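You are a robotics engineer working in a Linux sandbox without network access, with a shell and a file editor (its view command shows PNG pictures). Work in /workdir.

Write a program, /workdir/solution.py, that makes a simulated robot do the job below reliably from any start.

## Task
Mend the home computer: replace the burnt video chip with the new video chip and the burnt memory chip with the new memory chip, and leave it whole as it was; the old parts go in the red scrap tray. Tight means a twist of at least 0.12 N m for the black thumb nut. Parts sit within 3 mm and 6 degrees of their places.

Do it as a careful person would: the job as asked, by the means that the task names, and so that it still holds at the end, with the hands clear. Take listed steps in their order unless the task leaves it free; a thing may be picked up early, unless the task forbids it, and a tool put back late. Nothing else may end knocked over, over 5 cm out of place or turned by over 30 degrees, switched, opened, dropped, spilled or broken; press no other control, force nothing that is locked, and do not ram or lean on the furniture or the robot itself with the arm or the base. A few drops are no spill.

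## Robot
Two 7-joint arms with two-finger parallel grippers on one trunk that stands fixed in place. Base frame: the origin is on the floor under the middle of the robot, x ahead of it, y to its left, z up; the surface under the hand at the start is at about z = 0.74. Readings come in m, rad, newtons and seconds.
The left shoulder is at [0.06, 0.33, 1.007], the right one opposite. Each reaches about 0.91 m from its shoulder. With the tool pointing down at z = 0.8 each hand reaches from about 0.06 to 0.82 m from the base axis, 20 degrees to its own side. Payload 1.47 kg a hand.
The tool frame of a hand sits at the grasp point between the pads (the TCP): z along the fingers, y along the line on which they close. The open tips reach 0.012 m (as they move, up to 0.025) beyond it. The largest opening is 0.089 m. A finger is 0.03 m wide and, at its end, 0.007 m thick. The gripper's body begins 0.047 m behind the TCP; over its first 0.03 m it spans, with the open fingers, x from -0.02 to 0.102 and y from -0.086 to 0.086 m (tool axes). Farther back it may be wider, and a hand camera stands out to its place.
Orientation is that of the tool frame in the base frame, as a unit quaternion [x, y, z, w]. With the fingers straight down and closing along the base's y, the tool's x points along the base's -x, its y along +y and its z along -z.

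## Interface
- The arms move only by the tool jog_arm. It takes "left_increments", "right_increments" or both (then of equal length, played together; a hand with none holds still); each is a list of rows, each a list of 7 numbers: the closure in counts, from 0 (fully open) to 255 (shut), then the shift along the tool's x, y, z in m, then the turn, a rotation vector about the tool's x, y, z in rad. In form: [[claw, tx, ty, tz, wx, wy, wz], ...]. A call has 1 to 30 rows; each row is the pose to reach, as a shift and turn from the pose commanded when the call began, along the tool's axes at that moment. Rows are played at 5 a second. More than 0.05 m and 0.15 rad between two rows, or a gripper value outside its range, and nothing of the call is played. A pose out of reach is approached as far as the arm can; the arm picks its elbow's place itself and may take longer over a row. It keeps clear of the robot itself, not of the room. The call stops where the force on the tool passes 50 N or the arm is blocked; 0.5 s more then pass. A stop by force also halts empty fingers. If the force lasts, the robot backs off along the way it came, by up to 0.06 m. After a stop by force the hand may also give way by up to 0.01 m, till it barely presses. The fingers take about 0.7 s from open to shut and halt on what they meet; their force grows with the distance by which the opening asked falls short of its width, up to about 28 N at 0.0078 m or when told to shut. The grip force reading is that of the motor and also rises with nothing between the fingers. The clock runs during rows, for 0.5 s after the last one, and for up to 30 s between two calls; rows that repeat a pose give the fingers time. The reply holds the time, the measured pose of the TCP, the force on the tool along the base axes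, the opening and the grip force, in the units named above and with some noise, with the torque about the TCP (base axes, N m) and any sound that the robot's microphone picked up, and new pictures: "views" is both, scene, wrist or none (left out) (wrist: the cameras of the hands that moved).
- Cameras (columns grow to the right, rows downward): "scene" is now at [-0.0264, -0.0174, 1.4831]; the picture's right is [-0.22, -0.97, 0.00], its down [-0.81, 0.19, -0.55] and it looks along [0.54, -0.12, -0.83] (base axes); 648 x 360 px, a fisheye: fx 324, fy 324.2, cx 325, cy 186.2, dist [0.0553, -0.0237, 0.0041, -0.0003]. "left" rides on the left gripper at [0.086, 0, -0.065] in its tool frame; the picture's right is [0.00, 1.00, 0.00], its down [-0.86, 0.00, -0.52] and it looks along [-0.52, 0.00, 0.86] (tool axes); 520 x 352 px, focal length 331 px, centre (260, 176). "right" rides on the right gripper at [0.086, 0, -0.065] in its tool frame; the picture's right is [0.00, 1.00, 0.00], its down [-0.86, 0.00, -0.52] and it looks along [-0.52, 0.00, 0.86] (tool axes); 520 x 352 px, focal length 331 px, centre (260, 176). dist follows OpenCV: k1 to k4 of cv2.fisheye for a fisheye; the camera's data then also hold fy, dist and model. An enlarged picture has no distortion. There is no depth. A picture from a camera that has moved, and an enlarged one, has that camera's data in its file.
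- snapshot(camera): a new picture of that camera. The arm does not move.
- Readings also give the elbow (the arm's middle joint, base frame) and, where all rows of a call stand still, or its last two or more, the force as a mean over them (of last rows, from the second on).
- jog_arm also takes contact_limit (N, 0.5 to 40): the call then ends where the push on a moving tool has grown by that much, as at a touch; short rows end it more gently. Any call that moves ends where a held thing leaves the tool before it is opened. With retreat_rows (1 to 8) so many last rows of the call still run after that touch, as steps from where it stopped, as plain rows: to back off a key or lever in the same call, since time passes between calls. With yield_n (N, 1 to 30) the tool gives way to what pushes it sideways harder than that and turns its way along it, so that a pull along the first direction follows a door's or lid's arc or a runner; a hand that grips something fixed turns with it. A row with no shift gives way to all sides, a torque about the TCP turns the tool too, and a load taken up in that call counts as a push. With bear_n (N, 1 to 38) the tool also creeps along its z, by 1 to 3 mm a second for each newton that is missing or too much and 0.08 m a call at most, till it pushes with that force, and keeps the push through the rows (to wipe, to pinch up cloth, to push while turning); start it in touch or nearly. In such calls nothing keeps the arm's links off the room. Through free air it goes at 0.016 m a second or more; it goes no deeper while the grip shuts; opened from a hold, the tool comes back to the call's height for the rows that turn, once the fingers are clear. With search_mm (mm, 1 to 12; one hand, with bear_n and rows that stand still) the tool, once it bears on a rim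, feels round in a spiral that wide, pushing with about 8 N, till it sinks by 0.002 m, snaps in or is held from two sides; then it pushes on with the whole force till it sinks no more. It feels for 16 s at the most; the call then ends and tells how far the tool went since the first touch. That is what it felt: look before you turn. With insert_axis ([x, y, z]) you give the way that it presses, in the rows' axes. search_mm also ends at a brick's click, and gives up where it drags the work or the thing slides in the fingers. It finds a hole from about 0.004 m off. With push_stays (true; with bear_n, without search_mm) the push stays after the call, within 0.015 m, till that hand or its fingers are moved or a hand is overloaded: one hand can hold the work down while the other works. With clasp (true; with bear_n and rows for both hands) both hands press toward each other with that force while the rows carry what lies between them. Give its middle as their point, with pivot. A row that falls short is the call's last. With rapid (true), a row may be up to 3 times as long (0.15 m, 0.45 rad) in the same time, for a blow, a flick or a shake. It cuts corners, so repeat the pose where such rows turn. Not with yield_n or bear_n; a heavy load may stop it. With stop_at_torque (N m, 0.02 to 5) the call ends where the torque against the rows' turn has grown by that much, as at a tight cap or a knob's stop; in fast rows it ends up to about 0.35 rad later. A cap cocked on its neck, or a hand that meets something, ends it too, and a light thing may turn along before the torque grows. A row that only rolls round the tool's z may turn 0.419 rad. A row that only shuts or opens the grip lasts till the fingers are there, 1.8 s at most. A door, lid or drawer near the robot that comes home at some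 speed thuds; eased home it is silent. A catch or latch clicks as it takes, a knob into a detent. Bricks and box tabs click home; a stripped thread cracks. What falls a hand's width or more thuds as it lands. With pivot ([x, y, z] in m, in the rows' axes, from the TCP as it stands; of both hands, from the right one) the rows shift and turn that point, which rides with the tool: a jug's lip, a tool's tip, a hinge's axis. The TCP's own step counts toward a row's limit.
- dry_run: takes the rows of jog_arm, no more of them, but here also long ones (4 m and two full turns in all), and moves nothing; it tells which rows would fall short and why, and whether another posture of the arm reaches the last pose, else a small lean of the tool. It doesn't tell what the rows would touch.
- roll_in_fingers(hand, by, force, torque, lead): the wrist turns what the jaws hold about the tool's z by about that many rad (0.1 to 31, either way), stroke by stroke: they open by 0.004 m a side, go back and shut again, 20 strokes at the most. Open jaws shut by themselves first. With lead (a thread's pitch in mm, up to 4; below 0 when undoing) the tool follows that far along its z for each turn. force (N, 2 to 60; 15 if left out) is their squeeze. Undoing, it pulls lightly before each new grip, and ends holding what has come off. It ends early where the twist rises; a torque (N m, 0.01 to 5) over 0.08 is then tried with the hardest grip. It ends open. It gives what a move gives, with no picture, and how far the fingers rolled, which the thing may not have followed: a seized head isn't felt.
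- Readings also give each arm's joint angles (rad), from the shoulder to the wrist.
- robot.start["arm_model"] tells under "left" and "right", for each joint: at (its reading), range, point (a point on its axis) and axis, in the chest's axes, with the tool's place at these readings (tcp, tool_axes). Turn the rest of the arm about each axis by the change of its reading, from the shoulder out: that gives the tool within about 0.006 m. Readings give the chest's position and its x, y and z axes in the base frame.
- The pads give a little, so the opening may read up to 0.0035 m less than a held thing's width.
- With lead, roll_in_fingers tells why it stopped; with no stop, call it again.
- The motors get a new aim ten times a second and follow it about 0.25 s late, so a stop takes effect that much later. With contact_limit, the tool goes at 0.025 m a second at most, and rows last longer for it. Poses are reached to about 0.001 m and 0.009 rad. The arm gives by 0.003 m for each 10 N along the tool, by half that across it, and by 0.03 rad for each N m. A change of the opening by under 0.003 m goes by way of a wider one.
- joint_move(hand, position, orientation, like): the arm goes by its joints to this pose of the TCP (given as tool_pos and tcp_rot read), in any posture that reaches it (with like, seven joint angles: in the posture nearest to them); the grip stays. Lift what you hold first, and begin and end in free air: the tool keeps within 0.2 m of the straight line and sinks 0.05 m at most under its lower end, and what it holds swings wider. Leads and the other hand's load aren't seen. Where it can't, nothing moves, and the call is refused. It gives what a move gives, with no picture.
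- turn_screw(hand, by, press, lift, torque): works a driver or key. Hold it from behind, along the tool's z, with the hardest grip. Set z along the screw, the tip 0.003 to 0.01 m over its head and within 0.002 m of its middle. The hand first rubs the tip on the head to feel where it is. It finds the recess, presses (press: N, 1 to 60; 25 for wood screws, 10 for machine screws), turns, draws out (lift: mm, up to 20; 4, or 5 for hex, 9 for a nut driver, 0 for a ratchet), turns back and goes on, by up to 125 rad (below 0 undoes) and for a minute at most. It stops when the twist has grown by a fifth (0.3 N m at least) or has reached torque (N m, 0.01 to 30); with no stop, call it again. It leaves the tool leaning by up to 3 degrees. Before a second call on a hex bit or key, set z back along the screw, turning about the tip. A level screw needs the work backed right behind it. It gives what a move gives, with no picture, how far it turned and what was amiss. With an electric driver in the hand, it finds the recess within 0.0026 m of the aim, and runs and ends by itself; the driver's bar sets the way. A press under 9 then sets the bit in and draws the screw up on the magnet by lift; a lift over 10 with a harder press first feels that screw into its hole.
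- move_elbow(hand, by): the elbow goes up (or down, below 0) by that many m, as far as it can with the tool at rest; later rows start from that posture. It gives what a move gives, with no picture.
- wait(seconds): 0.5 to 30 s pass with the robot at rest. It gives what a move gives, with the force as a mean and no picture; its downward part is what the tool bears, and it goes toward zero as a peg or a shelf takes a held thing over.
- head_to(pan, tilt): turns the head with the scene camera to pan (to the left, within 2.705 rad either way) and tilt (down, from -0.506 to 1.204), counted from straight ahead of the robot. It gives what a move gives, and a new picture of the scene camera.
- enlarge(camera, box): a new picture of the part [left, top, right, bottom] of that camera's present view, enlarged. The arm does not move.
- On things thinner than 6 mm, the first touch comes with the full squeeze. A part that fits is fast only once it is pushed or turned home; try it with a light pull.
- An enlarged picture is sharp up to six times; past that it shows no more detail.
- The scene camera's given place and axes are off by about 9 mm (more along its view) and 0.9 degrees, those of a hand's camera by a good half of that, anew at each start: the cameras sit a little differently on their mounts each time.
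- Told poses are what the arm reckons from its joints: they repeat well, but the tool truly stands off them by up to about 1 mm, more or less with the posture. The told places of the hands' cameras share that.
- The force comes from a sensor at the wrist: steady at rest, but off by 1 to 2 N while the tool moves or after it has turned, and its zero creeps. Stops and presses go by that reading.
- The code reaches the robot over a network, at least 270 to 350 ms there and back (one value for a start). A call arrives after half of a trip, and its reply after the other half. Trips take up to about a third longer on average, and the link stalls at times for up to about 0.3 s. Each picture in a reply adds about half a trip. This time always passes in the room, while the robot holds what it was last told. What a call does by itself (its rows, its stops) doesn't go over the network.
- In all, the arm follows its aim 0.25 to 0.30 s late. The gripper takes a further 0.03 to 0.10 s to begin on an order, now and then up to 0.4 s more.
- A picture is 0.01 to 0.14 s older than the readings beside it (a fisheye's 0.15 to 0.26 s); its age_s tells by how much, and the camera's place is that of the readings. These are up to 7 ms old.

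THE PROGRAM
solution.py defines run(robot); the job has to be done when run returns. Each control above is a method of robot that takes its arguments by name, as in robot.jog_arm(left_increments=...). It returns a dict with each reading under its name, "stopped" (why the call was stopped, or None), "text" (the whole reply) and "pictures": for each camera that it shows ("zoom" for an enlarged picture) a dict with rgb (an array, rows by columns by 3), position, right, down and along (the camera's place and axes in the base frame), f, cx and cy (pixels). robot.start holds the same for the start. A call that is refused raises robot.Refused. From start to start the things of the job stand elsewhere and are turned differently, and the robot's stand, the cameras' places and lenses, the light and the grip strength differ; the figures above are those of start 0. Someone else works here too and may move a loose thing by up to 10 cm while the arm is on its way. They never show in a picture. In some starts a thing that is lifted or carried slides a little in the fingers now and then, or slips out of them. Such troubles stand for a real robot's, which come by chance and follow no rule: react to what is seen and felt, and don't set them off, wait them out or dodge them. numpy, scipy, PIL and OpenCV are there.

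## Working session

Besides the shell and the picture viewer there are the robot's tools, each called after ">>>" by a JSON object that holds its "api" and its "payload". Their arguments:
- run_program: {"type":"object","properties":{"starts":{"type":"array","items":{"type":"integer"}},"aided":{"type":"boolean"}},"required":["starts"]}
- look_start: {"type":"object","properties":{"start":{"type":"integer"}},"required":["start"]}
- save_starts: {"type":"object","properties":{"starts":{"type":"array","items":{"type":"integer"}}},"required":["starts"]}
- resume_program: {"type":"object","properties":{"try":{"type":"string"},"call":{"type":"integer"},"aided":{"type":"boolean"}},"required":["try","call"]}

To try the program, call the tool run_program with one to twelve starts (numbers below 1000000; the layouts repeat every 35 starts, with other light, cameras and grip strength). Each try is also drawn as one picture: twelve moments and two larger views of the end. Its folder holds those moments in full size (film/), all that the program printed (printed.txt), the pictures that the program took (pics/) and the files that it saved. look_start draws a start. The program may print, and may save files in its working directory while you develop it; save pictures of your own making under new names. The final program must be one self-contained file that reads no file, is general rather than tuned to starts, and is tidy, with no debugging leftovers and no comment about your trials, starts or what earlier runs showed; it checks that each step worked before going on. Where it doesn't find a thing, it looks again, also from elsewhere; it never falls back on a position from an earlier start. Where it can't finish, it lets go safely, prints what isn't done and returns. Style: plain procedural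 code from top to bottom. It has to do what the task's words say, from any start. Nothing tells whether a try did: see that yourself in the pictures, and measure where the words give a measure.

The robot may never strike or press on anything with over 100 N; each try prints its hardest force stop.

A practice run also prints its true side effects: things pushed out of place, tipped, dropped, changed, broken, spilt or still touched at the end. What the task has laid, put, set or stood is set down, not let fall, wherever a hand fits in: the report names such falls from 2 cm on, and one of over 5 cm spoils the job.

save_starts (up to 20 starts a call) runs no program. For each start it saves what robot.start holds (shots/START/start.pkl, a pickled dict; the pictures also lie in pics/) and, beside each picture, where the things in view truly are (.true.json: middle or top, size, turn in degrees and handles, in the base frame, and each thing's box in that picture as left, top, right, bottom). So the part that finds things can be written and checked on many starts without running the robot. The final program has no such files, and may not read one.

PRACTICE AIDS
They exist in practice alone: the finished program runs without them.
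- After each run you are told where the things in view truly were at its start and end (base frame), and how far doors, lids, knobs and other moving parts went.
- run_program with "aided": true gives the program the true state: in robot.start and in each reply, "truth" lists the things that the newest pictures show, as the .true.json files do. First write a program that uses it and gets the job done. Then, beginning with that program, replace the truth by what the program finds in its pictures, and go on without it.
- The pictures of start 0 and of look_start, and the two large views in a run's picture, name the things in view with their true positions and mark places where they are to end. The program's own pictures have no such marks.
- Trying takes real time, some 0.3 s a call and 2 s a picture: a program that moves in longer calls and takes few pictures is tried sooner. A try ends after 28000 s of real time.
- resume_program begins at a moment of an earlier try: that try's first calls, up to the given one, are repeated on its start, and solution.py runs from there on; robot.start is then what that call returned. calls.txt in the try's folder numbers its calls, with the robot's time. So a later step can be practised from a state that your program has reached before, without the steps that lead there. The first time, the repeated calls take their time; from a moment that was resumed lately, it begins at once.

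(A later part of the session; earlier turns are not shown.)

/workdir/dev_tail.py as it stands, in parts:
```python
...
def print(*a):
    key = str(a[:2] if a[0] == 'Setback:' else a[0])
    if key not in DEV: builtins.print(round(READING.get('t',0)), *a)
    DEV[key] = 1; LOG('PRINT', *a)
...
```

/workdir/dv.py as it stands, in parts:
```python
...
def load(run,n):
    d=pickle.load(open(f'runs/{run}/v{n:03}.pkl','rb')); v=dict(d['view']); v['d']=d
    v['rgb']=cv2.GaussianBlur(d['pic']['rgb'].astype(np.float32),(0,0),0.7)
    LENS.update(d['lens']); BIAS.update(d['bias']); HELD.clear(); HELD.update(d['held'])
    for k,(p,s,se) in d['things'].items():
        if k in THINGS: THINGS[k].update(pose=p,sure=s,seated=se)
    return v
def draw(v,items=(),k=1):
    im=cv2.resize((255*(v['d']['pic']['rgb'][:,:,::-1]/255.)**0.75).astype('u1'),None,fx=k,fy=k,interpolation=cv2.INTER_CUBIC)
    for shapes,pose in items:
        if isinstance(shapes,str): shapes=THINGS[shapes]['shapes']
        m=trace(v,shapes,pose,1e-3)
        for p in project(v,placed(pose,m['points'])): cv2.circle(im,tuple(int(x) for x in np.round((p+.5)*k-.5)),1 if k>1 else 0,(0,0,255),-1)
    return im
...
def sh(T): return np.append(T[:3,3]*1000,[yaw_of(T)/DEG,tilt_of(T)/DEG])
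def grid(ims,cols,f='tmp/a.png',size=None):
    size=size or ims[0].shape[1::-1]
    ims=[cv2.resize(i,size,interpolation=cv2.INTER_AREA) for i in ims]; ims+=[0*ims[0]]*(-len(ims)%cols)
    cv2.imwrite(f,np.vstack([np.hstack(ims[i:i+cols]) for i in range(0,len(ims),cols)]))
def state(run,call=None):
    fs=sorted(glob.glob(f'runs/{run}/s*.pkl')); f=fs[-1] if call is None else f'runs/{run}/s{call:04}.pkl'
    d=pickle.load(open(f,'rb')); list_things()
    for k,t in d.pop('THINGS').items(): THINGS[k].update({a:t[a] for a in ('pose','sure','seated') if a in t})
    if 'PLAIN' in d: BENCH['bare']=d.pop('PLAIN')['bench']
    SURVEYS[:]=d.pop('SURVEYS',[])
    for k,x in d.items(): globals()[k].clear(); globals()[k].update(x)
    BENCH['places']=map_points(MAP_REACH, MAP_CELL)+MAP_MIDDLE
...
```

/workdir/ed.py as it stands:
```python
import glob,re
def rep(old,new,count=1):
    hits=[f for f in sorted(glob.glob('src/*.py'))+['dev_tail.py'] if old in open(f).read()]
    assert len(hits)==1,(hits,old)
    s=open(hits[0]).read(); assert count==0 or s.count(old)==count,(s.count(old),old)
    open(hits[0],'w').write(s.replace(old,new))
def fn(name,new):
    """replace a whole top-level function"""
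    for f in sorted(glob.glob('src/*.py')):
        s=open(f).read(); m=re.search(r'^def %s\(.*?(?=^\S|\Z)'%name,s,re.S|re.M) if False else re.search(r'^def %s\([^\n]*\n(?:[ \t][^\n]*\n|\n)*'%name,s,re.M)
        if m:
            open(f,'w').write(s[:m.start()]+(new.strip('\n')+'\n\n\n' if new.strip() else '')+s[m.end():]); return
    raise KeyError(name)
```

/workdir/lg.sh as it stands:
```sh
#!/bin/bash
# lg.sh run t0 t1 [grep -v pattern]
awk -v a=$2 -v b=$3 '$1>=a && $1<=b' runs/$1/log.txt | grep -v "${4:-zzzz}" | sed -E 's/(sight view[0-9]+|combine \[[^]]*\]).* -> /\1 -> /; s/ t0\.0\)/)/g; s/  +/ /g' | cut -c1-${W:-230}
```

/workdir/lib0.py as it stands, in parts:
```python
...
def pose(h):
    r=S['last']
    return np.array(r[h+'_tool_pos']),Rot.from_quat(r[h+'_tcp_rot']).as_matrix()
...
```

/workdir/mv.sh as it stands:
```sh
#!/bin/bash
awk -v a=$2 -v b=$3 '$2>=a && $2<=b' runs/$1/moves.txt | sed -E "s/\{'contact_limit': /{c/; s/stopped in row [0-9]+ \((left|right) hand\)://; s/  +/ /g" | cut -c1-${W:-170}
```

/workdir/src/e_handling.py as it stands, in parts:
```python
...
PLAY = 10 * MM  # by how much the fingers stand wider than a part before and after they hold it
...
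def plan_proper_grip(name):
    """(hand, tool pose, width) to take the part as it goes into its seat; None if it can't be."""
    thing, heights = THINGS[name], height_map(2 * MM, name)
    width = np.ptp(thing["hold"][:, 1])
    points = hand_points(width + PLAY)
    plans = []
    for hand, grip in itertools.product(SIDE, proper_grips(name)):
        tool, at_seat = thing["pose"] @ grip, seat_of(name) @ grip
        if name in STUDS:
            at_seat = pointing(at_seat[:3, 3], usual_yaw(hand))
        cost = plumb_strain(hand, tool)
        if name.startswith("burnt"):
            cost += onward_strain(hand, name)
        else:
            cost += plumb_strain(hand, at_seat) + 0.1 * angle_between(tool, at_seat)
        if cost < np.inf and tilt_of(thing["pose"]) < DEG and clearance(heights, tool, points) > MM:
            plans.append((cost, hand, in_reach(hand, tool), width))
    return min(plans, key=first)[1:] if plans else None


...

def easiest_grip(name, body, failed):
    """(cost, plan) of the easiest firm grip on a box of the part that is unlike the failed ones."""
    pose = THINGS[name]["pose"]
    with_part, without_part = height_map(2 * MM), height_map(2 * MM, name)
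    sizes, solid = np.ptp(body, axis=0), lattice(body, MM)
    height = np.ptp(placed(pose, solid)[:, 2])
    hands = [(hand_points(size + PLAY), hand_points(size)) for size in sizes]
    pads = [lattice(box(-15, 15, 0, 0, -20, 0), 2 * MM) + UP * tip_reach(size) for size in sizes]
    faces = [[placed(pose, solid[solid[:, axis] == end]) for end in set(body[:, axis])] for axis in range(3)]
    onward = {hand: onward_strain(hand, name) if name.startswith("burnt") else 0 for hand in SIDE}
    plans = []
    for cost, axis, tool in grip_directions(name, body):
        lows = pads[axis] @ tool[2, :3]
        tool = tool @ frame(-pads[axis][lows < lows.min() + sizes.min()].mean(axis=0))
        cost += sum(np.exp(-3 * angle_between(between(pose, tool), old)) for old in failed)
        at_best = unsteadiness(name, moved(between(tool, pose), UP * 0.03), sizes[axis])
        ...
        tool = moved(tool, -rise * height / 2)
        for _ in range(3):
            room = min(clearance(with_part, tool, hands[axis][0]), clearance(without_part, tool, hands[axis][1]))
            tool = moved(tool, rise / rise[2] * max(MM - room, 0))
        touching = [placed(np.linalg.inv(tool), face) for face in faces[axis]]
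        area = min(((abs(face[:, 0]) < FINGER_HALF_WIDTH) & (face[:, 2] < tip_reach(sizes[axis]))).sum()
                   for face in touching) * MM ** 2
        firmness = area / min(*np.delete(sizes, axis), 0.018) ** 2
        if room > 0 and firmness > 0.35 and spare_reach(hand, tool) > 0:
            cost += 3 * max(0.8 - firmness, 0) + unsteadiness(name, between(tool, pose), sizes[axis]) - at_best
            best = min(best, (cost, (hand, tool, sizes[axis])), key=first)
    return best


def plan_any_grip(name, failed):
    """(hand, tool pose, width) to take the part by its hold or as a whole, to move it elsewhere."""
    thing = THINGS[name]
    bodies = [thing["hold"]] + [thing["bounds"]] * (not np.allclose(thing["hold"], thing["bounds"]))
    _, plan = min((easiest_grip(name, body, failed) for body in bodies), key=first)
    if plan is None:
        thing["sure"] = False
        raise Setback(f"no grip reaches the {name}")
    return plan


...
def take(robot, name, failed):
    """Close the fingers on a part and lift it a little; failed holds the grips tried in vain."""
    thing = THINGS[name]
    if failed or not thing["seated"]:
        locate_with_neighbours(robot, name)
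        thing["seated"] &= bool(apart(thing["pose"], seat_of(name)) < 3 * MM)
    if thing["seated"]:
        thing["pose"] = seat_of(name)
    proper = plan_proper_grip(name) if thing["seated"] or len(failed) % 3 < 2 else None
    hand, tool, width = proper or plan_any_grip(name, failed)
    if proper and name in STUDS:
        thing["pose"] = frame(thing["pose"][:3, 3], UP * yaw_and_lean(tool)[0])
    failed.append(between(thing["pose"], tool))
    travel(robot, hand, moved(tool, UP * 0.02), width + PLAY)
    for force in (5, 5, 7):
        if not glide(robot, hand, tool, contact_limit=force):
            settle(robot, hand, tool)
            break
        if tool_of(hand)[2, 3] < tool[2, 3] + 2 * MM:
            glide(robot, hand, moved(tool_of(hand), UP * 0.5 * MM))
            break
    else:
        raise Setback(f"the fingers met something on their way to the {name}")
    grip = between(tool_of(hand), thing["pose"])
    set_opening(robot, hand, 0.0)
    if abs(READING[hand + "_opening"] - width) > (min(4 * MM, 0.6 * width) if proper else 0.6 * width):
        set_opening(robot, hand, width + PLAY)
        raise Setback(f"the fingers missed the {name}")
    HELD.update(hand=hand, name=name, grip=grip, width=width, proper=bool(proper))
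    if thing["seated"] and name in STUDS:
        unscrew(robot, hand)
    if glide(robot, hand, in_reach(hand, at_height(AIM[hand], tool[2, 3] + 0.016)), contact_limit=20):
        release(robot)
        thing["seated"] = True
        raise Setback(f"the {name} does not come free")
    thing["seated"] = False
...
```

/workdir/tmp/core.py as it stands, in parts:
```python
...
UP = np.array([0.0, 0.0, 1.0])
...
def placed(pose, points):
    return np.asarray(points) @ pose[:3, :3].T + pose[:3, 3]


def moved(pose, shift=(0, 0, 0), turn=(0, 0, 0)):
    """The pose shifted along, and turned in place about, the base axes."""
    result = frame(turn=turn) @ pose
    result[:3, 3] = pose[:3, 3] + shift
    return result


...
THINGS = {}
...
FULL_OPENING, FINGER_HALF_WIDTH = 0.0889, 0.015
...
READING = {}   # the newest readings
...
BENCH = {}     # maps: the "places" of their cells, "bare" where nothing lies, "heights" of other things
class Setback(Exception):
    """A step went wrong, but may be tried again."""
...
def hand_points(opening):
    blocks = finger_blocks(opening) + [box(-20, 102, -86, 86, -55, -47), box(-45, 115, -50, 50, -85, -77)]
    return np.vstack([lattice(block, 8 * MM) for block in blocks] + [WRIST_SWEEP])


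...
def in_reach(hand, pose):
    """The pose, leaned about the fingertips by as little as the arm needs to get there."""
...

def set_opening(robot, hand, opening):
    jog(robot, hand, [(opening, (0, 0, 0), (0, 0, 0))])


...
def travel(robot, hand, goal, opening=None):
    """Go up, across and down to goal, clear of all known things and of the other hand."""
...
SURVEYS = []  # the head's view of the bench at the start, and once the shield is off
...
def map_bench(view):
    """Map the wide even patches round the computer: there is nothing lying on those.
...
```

```bash
cd /workdir && cat runs/034_start99/printed.txt; grep -v "sight\|combine" runs/034_start99/log.txt | awk '$1>1080' | grep -v "candidates\|-> None" | cut -c1-230 | head -70
```

```text
418 Setback: the heat sink slipped out of the fingers
545 Setback: the new video chip slipped out of the fingers
884 Setback: the left arm did not get to its goal
1101 Setback: the new memory chip slipped out of the fingers
2581 Setback: the new memory chip is nowhere to be seen
3729 Not done: fit the new memory chip
1082.2  examine new memory chip (697.4 283.1 740.0 y-17.5 t0.0) False -> (700.5 280.3 740.0 y-16.6 t0.0) T[[701 280 745] y-17.0 t0 z[0.74, 0.749]] 
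1082.2  plan_proper_grip new memory chip -> [left (700.5 280.3 768.6 y-16.6 t-0.0) 0.0160]  
1095.8  !! 564 stopped in row 7 (left hand): the held thing left the tool; the commanded pose is now the measured one
1101.0  PRINT Setback: the new memory chip slipped out of the fingers
1101.0  >>> fit new memory chip call 566 real 1080
1112.3  examine new memory chip (667.2 236.7 740.0 y-16.6 t0.0) False -> (690.2 270.3 740.0 y-21.8 t0.0) T[[691 270 745] y-22.0 t0 z[0.74, 0.749]] 
1112.3  plan_proper_grip new memory chip -> [left (690.2 270.3 768.6 y-21.8 t-0.0) 0.0160]  
1125.6  INDUCED new memory chip 2 9
1131.8  PRINT Setback: the new memory chip slipped out of the fingers
1131.8  >>> fit new memory chip call 589 real 1100
1162.5  examine_pins new memory chip (659.4 230.3 740.0 y-21.8 t0.0) -> (660.6 238.9 749.0 y171.0 t0.0) T[[660 239 745] y-9.0 t180 z[0.74, 0.749]] cpu9.7
1162.5  plan_any_grip new memory chip [..] -> [left (639.5 242.3 767.8 y-9.0 t-54.0) 0.0160]  
1185.9  plan_free_place  -> (370.7 143.3 778.3 y-90.1 t-39.6)  
1206.5  !! 627 left hand out of reach, approached as far as the arm can: row 12 (row 12: joint 6 at its end (1 is at the shoulder); short by 0.023 m and 0.035 rad)
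1209.9  !! 628 left hand out of reach, approached as far as the arm can: row 1 (row 1: joint 6 at its end (1 is at the shoulder); short by 0.02 m and 0.035 rad)
1211.0  !! 629 left hand out of reach, approached as far as the arm can: row 1 (row 1: joint 6 at its end (1 is at the shoulder); short by 0.021 m and 0.035 rad)
1212.0  !! 630 left hand out of reach, approached as far as the arm can: row 1 (row 1: joint 6 at its end (1 is at the shoulder); short by 0.019 m and 0.035 rad)
1213.1  !! 631 left hand out of reach, approached as far as the arm can: row 1 (row 1: joint 6 at its end (1 is at the shoulder); short by 0.019 m and 0.035 rad)
1214.1  PRINT Setback: the left arm did not get to its goal
1214.1  >>> fit new memory chip call 631 real 1182
1214.1  joint_move left [-0.508, 1.058, 0.417, 0.456, 2.754, -1.644, 1.237] [0.162, 0.382, -0.747, 1.646, 0.272, 1.22, -2.215]
1262.8  changes view80 new memory chip -> [(367.9 168.5 740.0 y0.0 t0.0) (468.4 153.4 740.0 y0.0 t0.0) (358.3 5.6 740.0 y0.0 t0.0) (573.2 121.5 756.0 y0.0 t0.0)]  
1560.3  !! 809 left hand out of reach, approached as far as the arm can: row 5 (row 5: joint 2, 4 at its end (1 is at the shoulder); short by 0.01 m and 0.14 rad)
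1564.1  !! 810 left hand out of reach, approached as far as the arm can: row 1 (row 1: joint 2, 4 at its end (1 is at the shoulder); short by 0.006 m and 0.07 rad)
1565.2  !! 811 left hand out of reach, approached as far as the arm can: row 1 (row 1: joint 2, 4 at its end (1 is at the shoulder); short by 0.005 m and 0.052 rad)
1566.2  !! 812 left hand out of reach, approached as far as the arm can: row 1 (row 1: joint 2, 4 at its end (1 is at the shoulder); short by 0.006 m and 0.07 rad)
1567.3  !! 813 left hand out of reach, approached as far as the arm can: row 1 (row 1: joint 2, 4 at its end (1 is at the shoulder); short by 0.006 m and 0.052 rad)
1568.3  PRINT Setback: the left arm did not get to its goal
1568.3  >>> fit new memory chip call 813 real 1493
1608.5  joint_move left [1.812, -1.478, -1.103, 1.541, -1.484, 2.04, -1.316] [0.15, 0.382, -0.735, 1.642, 0.271, 1.222, -2.217]
1614.6  changes view122 new memory chip -> [(367.8 168.0 740.0 y0.0 t0.0) (468.1 152.9 740.0 y0.0 t0.0) (358.3 5.3 740.0 y0.0 t0.0) (573.3 121.7 756.0 y0.0 t0.0)]  
1993.8  !! 1021 left hand out of reach, approached as far as the arm can: row 16 (row 16: joint 1 at its end (1 is at the shoulder); short by 0.007 m and 0.017 rad)
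2033.1  joint_move left [1.745, -1.307, -1.272, 1.545, -1.302, 1.862, -1.347] [0.155, 0.379, -0.738, 1.648, 0.269, 1.218, -2.215]
2580.7  PRINT Setback: the new memory chip is nowhere to be seen
2580.7  >>> fit new memory chip call 1251 real 2596
2628.5  joint_move left [1.689, -0.785, -1.735, 1.595, -0.777, 1.438, -1.55] [0.143, 0.38, -0.726, 1.642, 0.262, 1.222, -2.21]
2634.2  changes view236 new memory chip -> [(367.6 167.9 740.0 y0.0 t0.0) (468.2 153.1 740.0 y0.0 t0.0) (358.2 4.8 740.0 y0.0 t0.0) (573.1 121.7 756.0 y0.0 t0.0)]  
2969.8  !! 1440 left hand out of reach, approached as far as the arm can: row 5 (row 5: joint 2, 4 at its end (1 is at the shoulder); short by 0.008 m and 0.14 rad)
2973.3  !! 1441 left hand out of reach, approached as far as the arm can: row 1 (row 1: joint 2, 4 at its end (1 is at the shoulder); short by 0.004 m and 0.052 rad)
2974.3  !! 1442 left hand out of reach, approached as far as the arm can: row 1 (row 1: joint 2, 4 at its end (1 is at the shoulder); short by 0.004 m and 0.052 rad)
2975.4  !! 1443 left hand out of reach, approached as far as the arm can: row 1 (row 1: joint 2, 4 at its end (1 is at the shoulder); short by 0.005 m and 0.07 rad)
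2976.4  !! 1444 left hand out of reach, approached as far as the arm can: row 1 (row 1: joint 2, 4 at its end (1 is at the shoulder); short by 0.005 m and 0.052 rad)
2977.4  PRINT Setback: the left arm did not get to its goal
2977.4  >>> fit new memory chip call 1444 real 2977
3016.2  joint_move left [1.812, -1.491, -1.091, 1.545, -1.497, 2.053, -1.319] [0.152, 0.379, -0.735, 1.646, 0.267, 1.222, -2.218]
3023.1  changes view282 new memory chip -> [(367.5 168.0 740.0 y0.0 t0.0) (468.2 152.6 740.0 y0.0 t0.0) (358.2 4.0 740.0 y0.0 t0.0) (573.2 121.7 756.0 y0.0 t0.0)]  
3317.5  !! 1616 left hand out of reach, approached as far as the arm can: row 3 (row 3: joint 2, 4 at its end (1 is at the shoulder); short by 0.006 m and 0.07 rad)
3320.8  !! 1617 left hand out of reach, approached as far as the arm can: row 1 (row 1: joint 2, 4 at its end (1 is at the shoulder); short by 0.008 m and 0.087 rad)
3321.9  !! 1618 left hand out of reach, approached as far as the arm can: row 1 (row 1: joint 2, 4 at its end (1 is at the shoulder); short by 0.009 m and 0.105 rad)
3322.9  !! 1619 left hand out of reach, approached as far as the arm can: row 1 (row 1: joint 2, 4 at its end (1 is at the shoulder); short by 0.008 m and 0.087 rad)
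3323.9  !! 1620 left hand out of reach, approached as far as the arm can: row 1 (row 1: joint 2, 4 at its end (1 is at the shoulder); short by 0.008 m and 0.087 rad)
3325.0  PRINT Setback: the left arm did not get to its goal
3325.0  >>> fit new memory chip call 1620 real 3387
3365.3  joint_move left [1.801, -1.466, -1.119, 1.546, -1.464, 2.023, -1.318] [0.15, 0.38, -0.735, 1.646, 0.267, 1.216, -2.211]
3371.4  changes view323 new memory chip -> [(367.7 168.1 740.0 y0.0 t0.0) (468.0 152.8 740.0 y0.0 t0.0) (358.2 4.6 740.0 y0.0 t0.0) (573.0 121.2 756.0 y0.0 t0.0)]  
3713.7  !! 1812 left hand out of reach, approached as far as the arm can: row 7 (row 7: joint 2, 4 at its end (1 is at the shoulder); short by 0.006 m and 0.14 rad)
3717.7  !! 1813 left hand out of reach, approached as far as the arm can: row 1 (row 1: joint 2, 4 at its end (1 is at the shoulder); short by 0.004 m and 0.07 rad)
3718.7  !! 1814 left hand out of reach, approached as far as the arm can: row 1 (row 1: joint 2, 4 at its end (1 is at the shoulder); short by 0.004 m and 0.052 rad)
3719.7  !! 1815 left hand out of reach, approached as far as the arm can: row 1 (row 1: joint 2, 4 at its end (1 is at the shoulder); short by 0.004 m and 0.035 rad)
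3720.8  !! 1816 left hand out of reach, approached as far as the arm can: row 1 (row 1: joint 2, 4 at its end (1 is at the shoulder); short by 0.008 m and 0.087 rad)
3721.8  PRINT Setback: the left arm did not get to its goal
3725.6  joint_move left [1.806, -1.468, -1.121, 1.538, -1.47, 2.028, -1.325] [0.145, 0.384, -0.731, 1.637, 0.267, 1.225, -2.213]
3728.9  PRINT Not done: fit the new memory chip
3728.9  PRINT Not done: fit the clock board
3728.9  PRINT Not done: fit the shield
3728.9  PRINT Not done: fit the far left nut
3728.9  PRINT Not done: fit the far right nut
3728.9  PRINT Not done: fit the near nut
3728.9  END real 3861 pictures 365
```

```bash
cd /workdir && ./mv.sh 034_start99 1162 1216 | cut -c1-220; echo; ./mv.sh 034_start99 1545 1562 | cut -c1-220
```

```text
610 1177.1 l 13 180 (640.2 242.0 827.6 y-9.0 t-53.7) F [0.5, -0.6, 0.0] Mz 0.06 op 0.0265 0.1 j 1.1 0.6 -1.0 2.1 2.6 0.4 -2.2 
611 1178.1 l 1 180 (640.3 242.7 788.1 y-9.0 t-53.8) F [-0.1, -0.1, 0.0] Mz 0.0 op 0.0265 0.0 j 1.1 0.8 -0.9 2.1 2.7 0.5 -2.2 
612 1179.8 l 1 180 {c5} (639.4 242.0 767.1 y-8.9 t-53.6) F [0.0, 0.0, -0.1] Mz 0.0 op 0.0265 0.2 j 1.1 0.8 -0.9 2.1 2.8 0.5 -2.2 
613 1180.8 l 1 180 (639.4 241.9 768.6 y-9.5 t-54.2) F [0.1, -0.1, 0.2] Mz 0.01 op 0.0265 0.1 j 1.1 0.8 -0.9 2.1 2.8 0.6 -2.2 
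614 1181.9 l 1 180 (639.4 242.1 767.2 y-8.4 t-54.3) F [-0.1, 0.0, 0.2] Mz 0.01 op 0.0265 0.0 j 1.1 0.8 -0.9 2.1 2.8 0.6 -2.2 
615 1183.0 l 1 180 (639.4 243.2 768.6 y-8.9 t-53.6) F [0.1, -0.3, -0.2] Mz 0.04 op 0.0265 0.1 j 1.1 0.8 -0.9 2.1 2.8 0.5 -2.2 
616 1184.4 l 1 255 (639.6 243.0 768.5 y-9.5 t-53.7) F [0.2, -0.2, -0.4] Mz 0.02 op 0.016 27.8 j 1.1 0.8 -0.9 2.1 2.8 0.5 -2.2 
617 1185.9 l 1 255 {c20} (639.6 242.9 784.6 y-9.5 t-53.7) F [0.0, -0.1, 0.0] Mz 0.01 op 0.016 28.1 j 1.1 0.8 -0.9 2.1 2.7 0.5 -2.2 
618 1187.5 l 3 255 (639.9 242.5 840.9 y-9.5 t-53.7) F [-0.3, -0.1, -0.1] Mz 0.01 op 0.016 28.0 j 1.1 0.6 -1.0 2.2 2.6 0.4 -2.2 
619 1192.3 l 20 255 (515.3 197.5 841.9 y120.0 t-31.4) F [-0.2, 0.0, 0.1] Mz -0.01 op 0.016 27.4 j 1.1 0.5 -0.6 2.0 2.7 -0.5 -0.1 
620 1197.2 l 20 255 (389.8 150.9 842.6 y-113.0 t-36.6) F [-0.7, -0.7, 1.1] Mz -0.09 op 0.016 28.2 j 1.1 0.7 -0.4 1.7 2.9 -1.2 2.1 
621 1198.6 l 3 255 (371.6 144.2 842.3 y-90.6 t-39.6) F [-0.7, -0.2, 1.0] Mz -0.1 op 0.016 27.6 j 1.1 0.8 -0.3 1.6 2.9 -1.3 2.5 
622 1199.7 l 1 255 (371.7 144.2 835.4 y-90.7 t-39.7) F [-0.6, -0.5, 1.1] Mz -0.09 op 0.016 28.3 j 1.1 0.8 -0.3 1.6 2.9 -1.3 2.5 
623 1203.2 l 3 255 {c3.5} (371.3 144.4 777.2 y-90.8 t-39.5) F [0.0, -0.2, 1.0] Mz -0.03 op 0.016 28.0 j 1.1 0.9 -0.3 1.6 2.9 -1.2 2.5 TOUCH
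624 1204.4 l 1 175 (371.2 144.5 777.1 y-90.2 t-39.4) F [-0.1, 0.1, -0.1] Mz -0.01 op 0.0281 0.1 j 1.1 0.9 -0.3 1.6 2.9 -1.2 2.5 
625 1205.5 l 1 175 (370.5 144.3 807.2 y-90.3 t-39.5) F [-0.1, 0.2, -0.5] Mz -0.01 op 0.0281 0.1 j 1.1 0.8 -0.3 1.6 2.9 -1.2 2.5 
626 1206.5 l 1 175 (370.9 144.3 829.4 y-90.2 t-39.4) F [-0.4, 0.0, 0.0] Mz -0.04 op 0.0281 0.1 j 1.1 0.8 -0.3 1.6 2.9 -1.3 2.5 
627 1209.9 l 12 175 (551.7 561.7 963.3 y-90.2 t-1.9) F [-0.3, 0.1, -0.4] Mz 0.0 op 0.0281 0.1 j -0.5 1.1 0.4 0.4 2.8 -1.7 1.2 left hand out of reach, approached as far as
628 1211.0 l 1 175 (551.8 561.1 963.2 y-90.2 t-2.1) F [-0.6, -0.2, 0.0] Mz -0.01 op 0.0281 0.1 j -0.5 1.1 0.4 0.4 2.7 -1.7 1.2 left hand out of reach, approached as far a
629 1212.0 l 1 175 (551.7 562.9 963.6 y-90.2 t-1.6) F [-0.3, 0.0, -0.1] Mz 0.0 op 0.0281 0.0 j -0.5 1.1 0.4 0.5 2.8 -1.6 1.2 left hand out of reach, approached as far as 
630 1213.1 l 1 175 (551.7 564.0 963.4 y-90.2 t-1.8) F [-0.5, -0.1, -0.3] Mz -0.01 op 0.0281 0.0 j -0.5 1.1 0.4 0.5 2.8 -1.6 1.2 left hand out of reach, approached as far 
631 1214.1 l 1 175 (551.7 563.9 963.4 y-90.2 t-1.7) F [-0.5, -0.1, -0.1] Mz -0.01 op 0.0281 0.1 j -0.5 1.1 0.4 0.5 2.8 -1.6 1.2 left hand out of reach, approached as far 

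806 1559.0 l 5 0 (208.8 242.4 821.8 y-90.0 t-0.4) F [-0.1, 0.3, -1.0] Mz 0.04 op 0.0887 0.0 j 1.1 -1.3 -0.9 3.2 -0.9 1.3 -0.4 
```

```bash
cd /workdir && W=220 ./lg.sh 034_start81 636 830 "sight\|combine"; ls runs/034_start81/*.pkl | wc -l; ./mv.sh 034_start81 715 742 | cut -c1-200
```

```text
 636.2 examine burnt video chip (840.7 32.1 744.0 y-30.3) False -> (843.7 30.6 744.0 y-30.2) T[[844 31 749] y-30.0 t0 z[0.744, 0.753]] 
 636.2 >>> fit new video chip call 283 real 632
 648.7 examine new video chip (814.4 189.9 740.0 y-132.5) False -> (809.8 183.2 747.4 y55.8 t23.7) T[[808 184 752] y56.0 t24 z[0.74, 0.763]] 
 664.4 examine chip pad (850.4 169.9 740.0 y-100.0) -> (847.8 169.6 740.0 y-98.9) T[[848 170 744] y-99.0 t0 z[0.74, 0.748]] 
 671.7 examine new video chip (809.8 183.2 747.4 y55.8 t23.7) True -> (809.5 182.9 747.3 y55.9 t23.7) T[[808 184 752] y56.0 t24 z[0.74, 0.763]] 
 671.7 plan_proper_grip new video chip -> None 
 671.7 plan_any_grip new video chip [..] -> [left (805.9 183.1 771.4 y-24.6 t-12.3) 0.0510] 
 687.2 take new video chip [..] -> None (-1.5 0.2 23.4 y-79.0 t-11.6) op 0.0528 cpu2.8
 687.2 plan_free_place -> (456.8 13.3 765.3 y-150.8 t-11.6) 
 699.9 set_down (456.8 13.3 765.3 y-150.8 t-11.6) -> None 
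 714.7 examine new video chip (460.5 18.4 740.0 y-72.2) False -> (461.6 19.0 740.0 y-73.4) T[[462 19 745] y-73.0 t0 z[0.74, 0.749]] 
 714.7 plan_proper_grip new video chip -> [left (461.6 19.0 768.6 y-73.4) 0.0160] 
 729.6 take new video chip [..] -> None (-0.3 0.5 28.9 y0.2 t-0.3) op 0.016 
 731.0 INDUCED new video chip 5 11
 738.3 PRINT Setback: the new video chip slipped out of the fingers
 738.3 >>> fit new video chip call 346 real 696
 751.1 examine new video chip (548.4 56.3 740.0 y-73.3) False -> None T[[559 73 748] y-39.0 t115 z[0.739, 0.758]] cpu4.2
 772.1 examine_pins new video chip (548.4 56.3 740.0 y-73.3) -> (556.4 69.5 749.4 y141.3 t-68.5) T[[559 73 748] y-39.0 t115 z[0.739, 0.758]] cpu14.3
 772.1 plan_proper_grip new video chip -> None 
 772.1 PRINT Setback: no grip reaches the new video chip
 772.1 >>> fit new video chip call 368 real 800
 811.5 examine new video chip (556.4 69.5 749.4 y141.3 t-68.5) False -> None T[[559 73 748] y-39.0 t115 z[0.739, 0.758]] cpu3.7
 829.0 examine_pins new video chip (556.4 69.5 749.4 y141.3 t-68.5) -> (556.8 69.3 749.5 y140.4 t-66.6) T[[559 73 748] y-39.0 t115 z[0.739, 0.758]] cpu13.4
 829.0 plan_proper_grip new video chip -> None 
 829.0 PRINT Setback: no grip reaches the new video chip
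 829.0 >>> fit new video chip call 387 real 888
93
333 716.6 l 1 0 (431.9 20.4 819.6 y44.7 t-0.3) F [1.2, 0.9, 0.0] Mz -0.01 op 0.0888 0.1 j 1.4 0.4 -0.8 2.2 0.4 0.8 1.2 
334 720.5 l 15 180 (461.6 20.5 819.0 y-73.5 t-0.3) F [1.1, 0.7, 0.1] Mz -0.01 op 0.0264 0.1 j 1.0 0.4 -0.4 2.1 0.2 0.8 -0.8 
335 721.7 l 1 180 (461.5 20.8 788.4 y-73.4 t-0.3) F [1.1, 1.1, -0.6] Mz -0.01 op 0.0264 0.2 j 1.0 0.4 -0.4 2.1 0.2 0.7 -0.8 
336 723.5 l 1 180 {c5} (461.0 20.7 768.0 y-73.3 t-0.3) F [0.0, 0.7, -0.2] Mz 0.01 op 0.0264 0.1 j 1.0 0.5 -0.4 2.1 0.3 0.6 -0.8 
337 724.5 l 1 180 (462.3 18.4 769.4 y-73.9 t-0.3) F [-0.2, -0.1, -0.4] Mz 0.0 op 0.0264 0.0 j 1.0 0.5 -0.4 2.1 0.3 0.6 -0.8 
338 725.7 l 1 180 (460.7 19.3 768.0 y-73.2 t-0.1) F [0.1, 0.1, -0.2] Mz 0.0 op 0.0264 0.0 j 1.0 0.5 -0.4 2.1 0.3 0.6 -0.8 
339 726.7 l 1 180 (462.2 18.7 768.9 y-73.2 t-0.3) F [0.1, 0.1, 0.0] Mz 0.0 op 0.0264 0.1 j 1.0 0.5 -0.4 2.1 0.3 0.6 -0.8 
340 728.0 l 1 255 (462.1 18.7 768.9 y-73.6 t-0.1) F [-0.1, -0.1, -0.3] Mz 0.0 op 0.016 27.9 j 1.0 0.5 -0.4 2.1 0.3 0.6 -0.8 
341 729.6 l 1 255 {c20} (461.9 18.9 784.3 y-73.6 t-0.1) F [0.2, -0.1, 0.5] Mz -0.01 op 0.016 27.8 j 1.0 0.4 -0.4 2.1 0.2 0.7 -0.8 
342 731.0 l 3 255 (461.7 18.7 835.6 y-73.1 t-0.4) F [-0.2, 0.3, -0.2] Mz 0.0 op 0.016 27.7 j 1.0 0.3 -0.4 2.1 0.2 0.8 -0.7 
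343 733.7 l 8 195 (636.6 93.8 834.9 y-85.2 t-0.2) F [-0.2, -0.1, -0.1] Mz -0.01 op 0.0212 0.1 j 0.7 0.7 -0.4 1.5 0.3 1.0 -1.3 
344 735.1 l 1 255 (636.6 93.3 835.4 y-85.2 t-0.3) F [-0.2, -0.2, 0.3] Mz 0.0 op 0.0 21.8 j 0.7 0.7 -0.4 1.5 0.3 1.0 -1.3 
346 738.3 l 1 241 (636.6 93.3 835.4 y-85.2 t-0.3) F [-0.3, -0.3, 0.3] Mz 0.0 op 0.004 0.1 j 0.7 0.7 -0.4 1.5 0.3 1.0 -1.3 
347 740.6 l 4 0 (548.5 56.8 832.1 y-60.3 t-0.2) F [0.2, 0.1, 0.2] Mz 0.0 op 0.0884 0.0 j 0.9 0.5 -0.5 1.8 0.3 0.9 -0.7 
348 741.6 l 1 0 (548.3 55.8 805.1 y-60.3 t-0.2) F [-0.1, 0.1, 0.4] Mz 0.01 op 0.0884 0.1 j 0.9 0.5 -0.5 1.8 0.3 0.8 -0.8 
```

```bash
cd /workdir && cat > tmp/q.py <<'E'
exec(open('dv.py').read())
run='034_start81'
ims=[]
for n in range(0,200):
    try: d=pickle.load(open(f'runs/{run}/v{n:03}.pkl','rb'))
    except: break
    if 738<d['t']<773:
        v=load(run,n); print(n,d['t']); ims.append(draw(v))
grid(ims,3)
E
python3 tmp/q.py
```

```text
41 743.0
42 751.1
43 759.9
44 765.4
45 772.1
```

View /workdir/tmp/a.png

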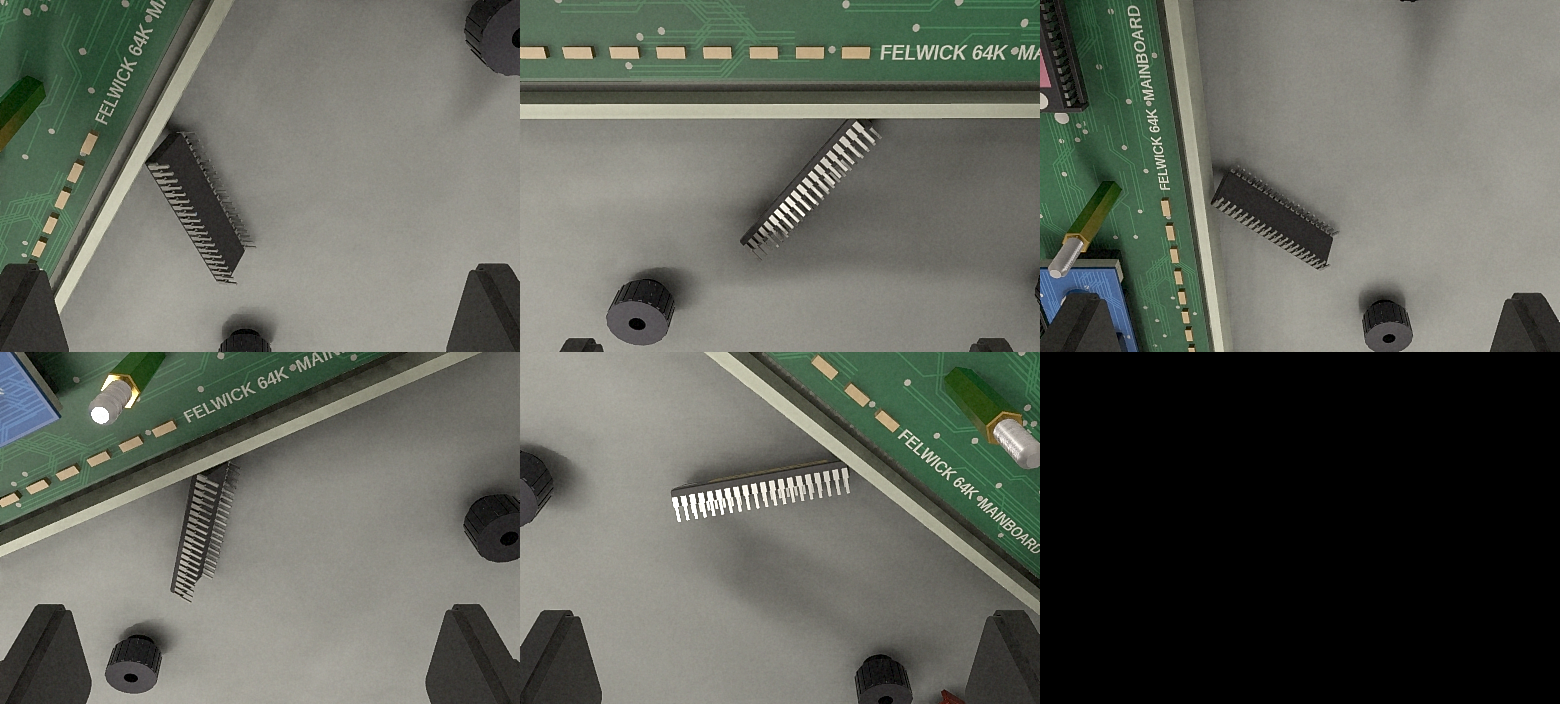

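```bash
cd /workdir && cat > tmp/q.py <<'E'
exec(open('dv.py').read())
run='034_start81'
state(run,368); map_bench(SURVEYS[0])
name='new video chip'
for n,t in THINGS.items(): print(n, sh(t['pose']))
print(THINGS[name]['pose'])
READING.update({'left_joint angles':[0]*7,'right_joint angles':[0]*7})
import inspect
src=open('src/e_handling.py').read()
i=src.index('def easiest_grip'); j=src.index('def plan_any_grip')
s=src[i:j].replace("        if room > 0 and firmness","        REC.append((firmness,room,axis,cost,*sh(tool)))\n        if room > 0 and firmness")
REC=[]; exec(s)
t=time.time(); print(easiest_grip(name,THINGS[name]['hold'],[]), time.time()-t)
R=np.array(REC); print(len(R))
for a in range(3):
    r=R[R[:,2]==a]
    print(r[np.argsort(-r[:,0])[:6]])
E
python3 tmp/q.py
```

```text
computer [664.89 117.58 740.   -90.17   0.  ]
scrap tray [839.37  14.8  740.   -90.07   0.  ]
chip pad [847.84 169.57 740.   -98.91   0.  ]
far left nut [698.54 297.93 740.    -0.04   0.  ]
far right nut [516.52 -16.49 740.   -29.68   0.  ]
near nut [512.33 128.73 740.   -29.8    0.  ]
shield [590.89 354.88 740.   -89.84   0.  ]
heat sink [516.   -69.97 740.   -90.18   0.  ]
clock board [629.91 123.68 761.   -90.17   0.  ]
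burnt video chip [843.69  30.58 744.   -30.21   0.  ]
new video chip [556.39  69.54 749.35 141.31 111.49]
burnt memory chip [629.91 123.68 753.   -90.17   0.  ]
new memory chip [781.97 307.33 740.     2.5    0.  ]
[[-0.78  0.24  0.58  0.56]
 [ 0.62  0.27  0.73  0.07]
 [ 0.02  0.93 -0.37  0.75]
 [ 0.    0.    0.    1.  ]]
(inf, None) 10.59376835823059
19320
[[   0.      0.      0.      3.06  560.85   73.85  786.63   52.    149.98]
 [   0.      0.      0.      3.19  564.76   78.76  786.42 -126.61  119.99]
 [   0.      0.      0.      3.21  557.12   69.15  788.08   52.    149.98]
 [   0.      0.      0.      3.21  564.59   78.54  786.49   52.    149.98]
 [   0.      0.      0.      3.23  556.95   76.98  782.75   47.4   149.31]
 [   0.      0.      0.      3.34  568.47   83.47  783.9  -126.61  119.99]]
[]
[[  0.     0.     2.     5.36 575.94  82.92 797.22 123.72 143.69]
 [  0.     0.     2.     5.42 562.97  90.25 784.75 -15.83 117.73]
 [  0.     0.     2.     5.45 563.86  89.22 784.68 -21.46 123.16]
 [  0.     0.     2.     5.49 568.81  84.73 786.45 141.04 148.22]
 [  0.     0.     2.     5.5  572.2   89.24 794.35 -35.83 117.73]
 [  0.     0.     2.     5.5  572.22  80.63 786.29 121.04 148.22]]
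```

```bash
cd /workdir && cp -r src keep/src_034 && cat > tmp/e.py <<'E'
from ed import *
rep('''    """(hand, tool pose, width) to take the part as it goes into its seat; None if it can't be."""''',
    '''    """(hand, tool pose, width, opening) to take the part as it goes into its seat; None if it can't be."""''')
rep("plans.append((cost, hand, in_reach(hand, tool), width))","plans.append((cost, hand, in_reach(hand, tool), width, width + PLAY))")
rep('''    hands = [(hand_points(size + PLAY), hand_points(size)) for size in sizes]
''','''    spreads = np.ptp(placed(pose, body)[:, :2] @ pose[:2, :3], axis=0) / np.maximum(np.hypot(*pose[:2, :3]), 0.5)
    openings = np.minimum(np.maximum(sizes, spreads) + PLAY, FULL_OPENING)
    hands = [(hand_points(opening), hand_points(size)) for opening, size in zip(openings, sizes)]
''')
rep("(cost, (hand, tool, sizes[axis])), key=first)","(cost, (hand, tool, sizes[axis], openings[axis])), key=first)")
rep('"""(hand, tool pose, width) to take the part by its hold','"""(hand, tool pose, width, opening) to take the part by its hold')
rep("    hand, tool, width = proper or plan_any_grip(name, failed)","    hand, tool, width, opening = proper or plan_any_grip(name, failed)")
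rep("    travel(robot, hand, moved(tool, UP * 0.02), width + PLAY)","    travel(robot, hand, moved(tool, UP * 0.02), opening)")
rep('''        set_opening(robot, hand, width + PLAY)
        raise Setback(f"the fingers missed''','''        set_opening(robot, hand, opening)
        raise Setback(f"the fingers missed''')
E
PYTHONPATH=. python3 tmp/e.py && python3 tmp/q.py | tail -22
```

```text
[[-0.78  0.24  0.58  0.56]
 [ 0.62  0.27  0.73  0.07]
 [ 0.02  0.93 -0.37  0.75]
 [ 0.    0.    0.    1.  ]]
(np.float64(6.990157984632702), ('right', array([[-0.74,  0.62,  0.27,  0.55],
       [ 0.53,  0.78, -0.32,  0.08],
       [-0.4 , -0.1 , -0.91,  0.77],
       [ 0.  ,  0.  ,  0.  ,  1.  ]]), np.float64(0.009000000000000001), np.float64(0.024655101616245206))) 4.112020492553711
5186
[[   0.      0.      0.      3.06  560.85   73.85  786.63   52.    149.98]
 [   0.      0.      0.      3.19  564.76   78.76  786.38 -126.61  119.99]
 [   0.      0.      0.      3.21  557.12   69.15  788.08   52.    149.98]
 [   0.      0.      0.      3.21  564.59   78.54  786.49   52.    149.98]
 [   0.      0.      0.      3.23  556.95   76.98  782.75   47.4   149.31]
 [   0.      0.      0.      3.34  568.47   83.47  783.9  -126.61  119.99]]
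[]
[[  0.78   0.     2.     6.93 549.31  83.36 771.56 144.22 155.42]
 [  0.68   0.     2.     6.91 542.74  88.12 768.17 -28.82 119.85]
 [  0.67   0.     2.     6.91 547.43  84.43 768.17 -28.82 119.85]
 [  0.67   0.     2.     6.76 547.43  84.43 768.17 -28.82 119.85]
 [  0.66   0.     2.     6.9  543.87  87.68 771.78 144.94 149.55]
 [  0.61   0.     2.     6.95 548.31  83.9  769.5  -30.72 125.81]]
```

```bash
cd /workdir && cat > tmp/q2.py <<'E'
exec(open('dv.py').read())
for run in ['034_start99','034_start81','034_start70','034_start37','034_start43']:
    state(run); 
    b=BENCH['bare']>0; p=BENCH['places'][b]
    print(run, sh(THINGS['computer']['pose']), p.min(axis=0), p.max(axis=0))
state('034_start99')
v=load('034_start99',80)
ims=[cv2.resize(draw(v),(700,700)), cv2.cvtColor(BENCH['bare']*255,cv2.COLOR_GRAY2BGR)]
grid(ims,2)
E
python3 tmp/q2.py; W=200 ./lg.sh 034_start99 1500 1570 "sight\|combine" | head -20
```

```text
034_start99 [614.72 118.18 740.   -89.89   0.  ] [ 0.26 -0.52  0.74] [1.3  0.7  0.74]
034_start81 [664.89 117.58 740.   -90.17   0.  ] [ 0.31 -0.53  0.74] [1.14 0.66 0.74]
034_start70 [665.02  18.05 740.   -89.87   0.  ] [ 0.31 -0.54  0.74] [1.3  0.7  0.74]
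034_start37 [615.08  18.81 740.   -89.87   0.  ] [ 0.27 -0.51  0.74] [1.08 0.62 0.74]
034_start43 [565.27 118.68 740.   -89.97   0.  ] [ 0.21 -0.5   0.74] [1.3  0.7  0.74]
1513.1 examine new memory chip (641.8 315.1 740.0 y-157.5) False -> None T[[371 171 758] y89.0 t90 z[0.74, 0.776]] 
1532.6 examine_pins new memory chip (641.8 315.1 740.0 y-157.5) -> None T[[371 171 758] y89.0 t90 z[0.74, 0.776]] 
1540.7 candidates [view115] new memory chip True -> [(209.1 242.3 756.5 y90.0) (196.1 263.8 755.9 y18.0 t-30.0) (196.6 220.1 755.9 y168.0 t-30.0) (554.8 308.8 740.0 y177.5)] cpu15.4
1560.3 !! 809 left hand out of reach, approached as far as the arm can: row 5 (row 5: joint 2, 4 at its end (1 is at the shoulder); short by 0.01 m and 0.14 rad)
1564.1 !! 810 left hand out of reach, approached as far as the arm can: row 1 (row 1: joint 2, 4 at its end (1 is at the shoulder); short by 0.006 m and 0.07 rad)
1565.2 !! 811 left hand out of reach, approached as far as the arm can: row 1 (row 1: joint 2, 4 at its end (1 is at the shoulder); short by 0.005 m and 0.052 rad)
1566.2 !! 812 left hand out of reach, approached as far as the arm can: row 1 (row 1: joint 2, 4 at its end (1 is at the shoulder); short by 0.006 m and 0.07 rad)
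1567.3 !! 813 left hand out of reach, approached as far as the arm can: row 1 (row 1: joint 2, 4 at its end (1 is at the shoulder); short by 0.006 m and 0.052 rad)
1568.3 PRINT Setback: the left arm did not get to its goal
1568.3 >>> fit new memory chip call 813 real 1493
```

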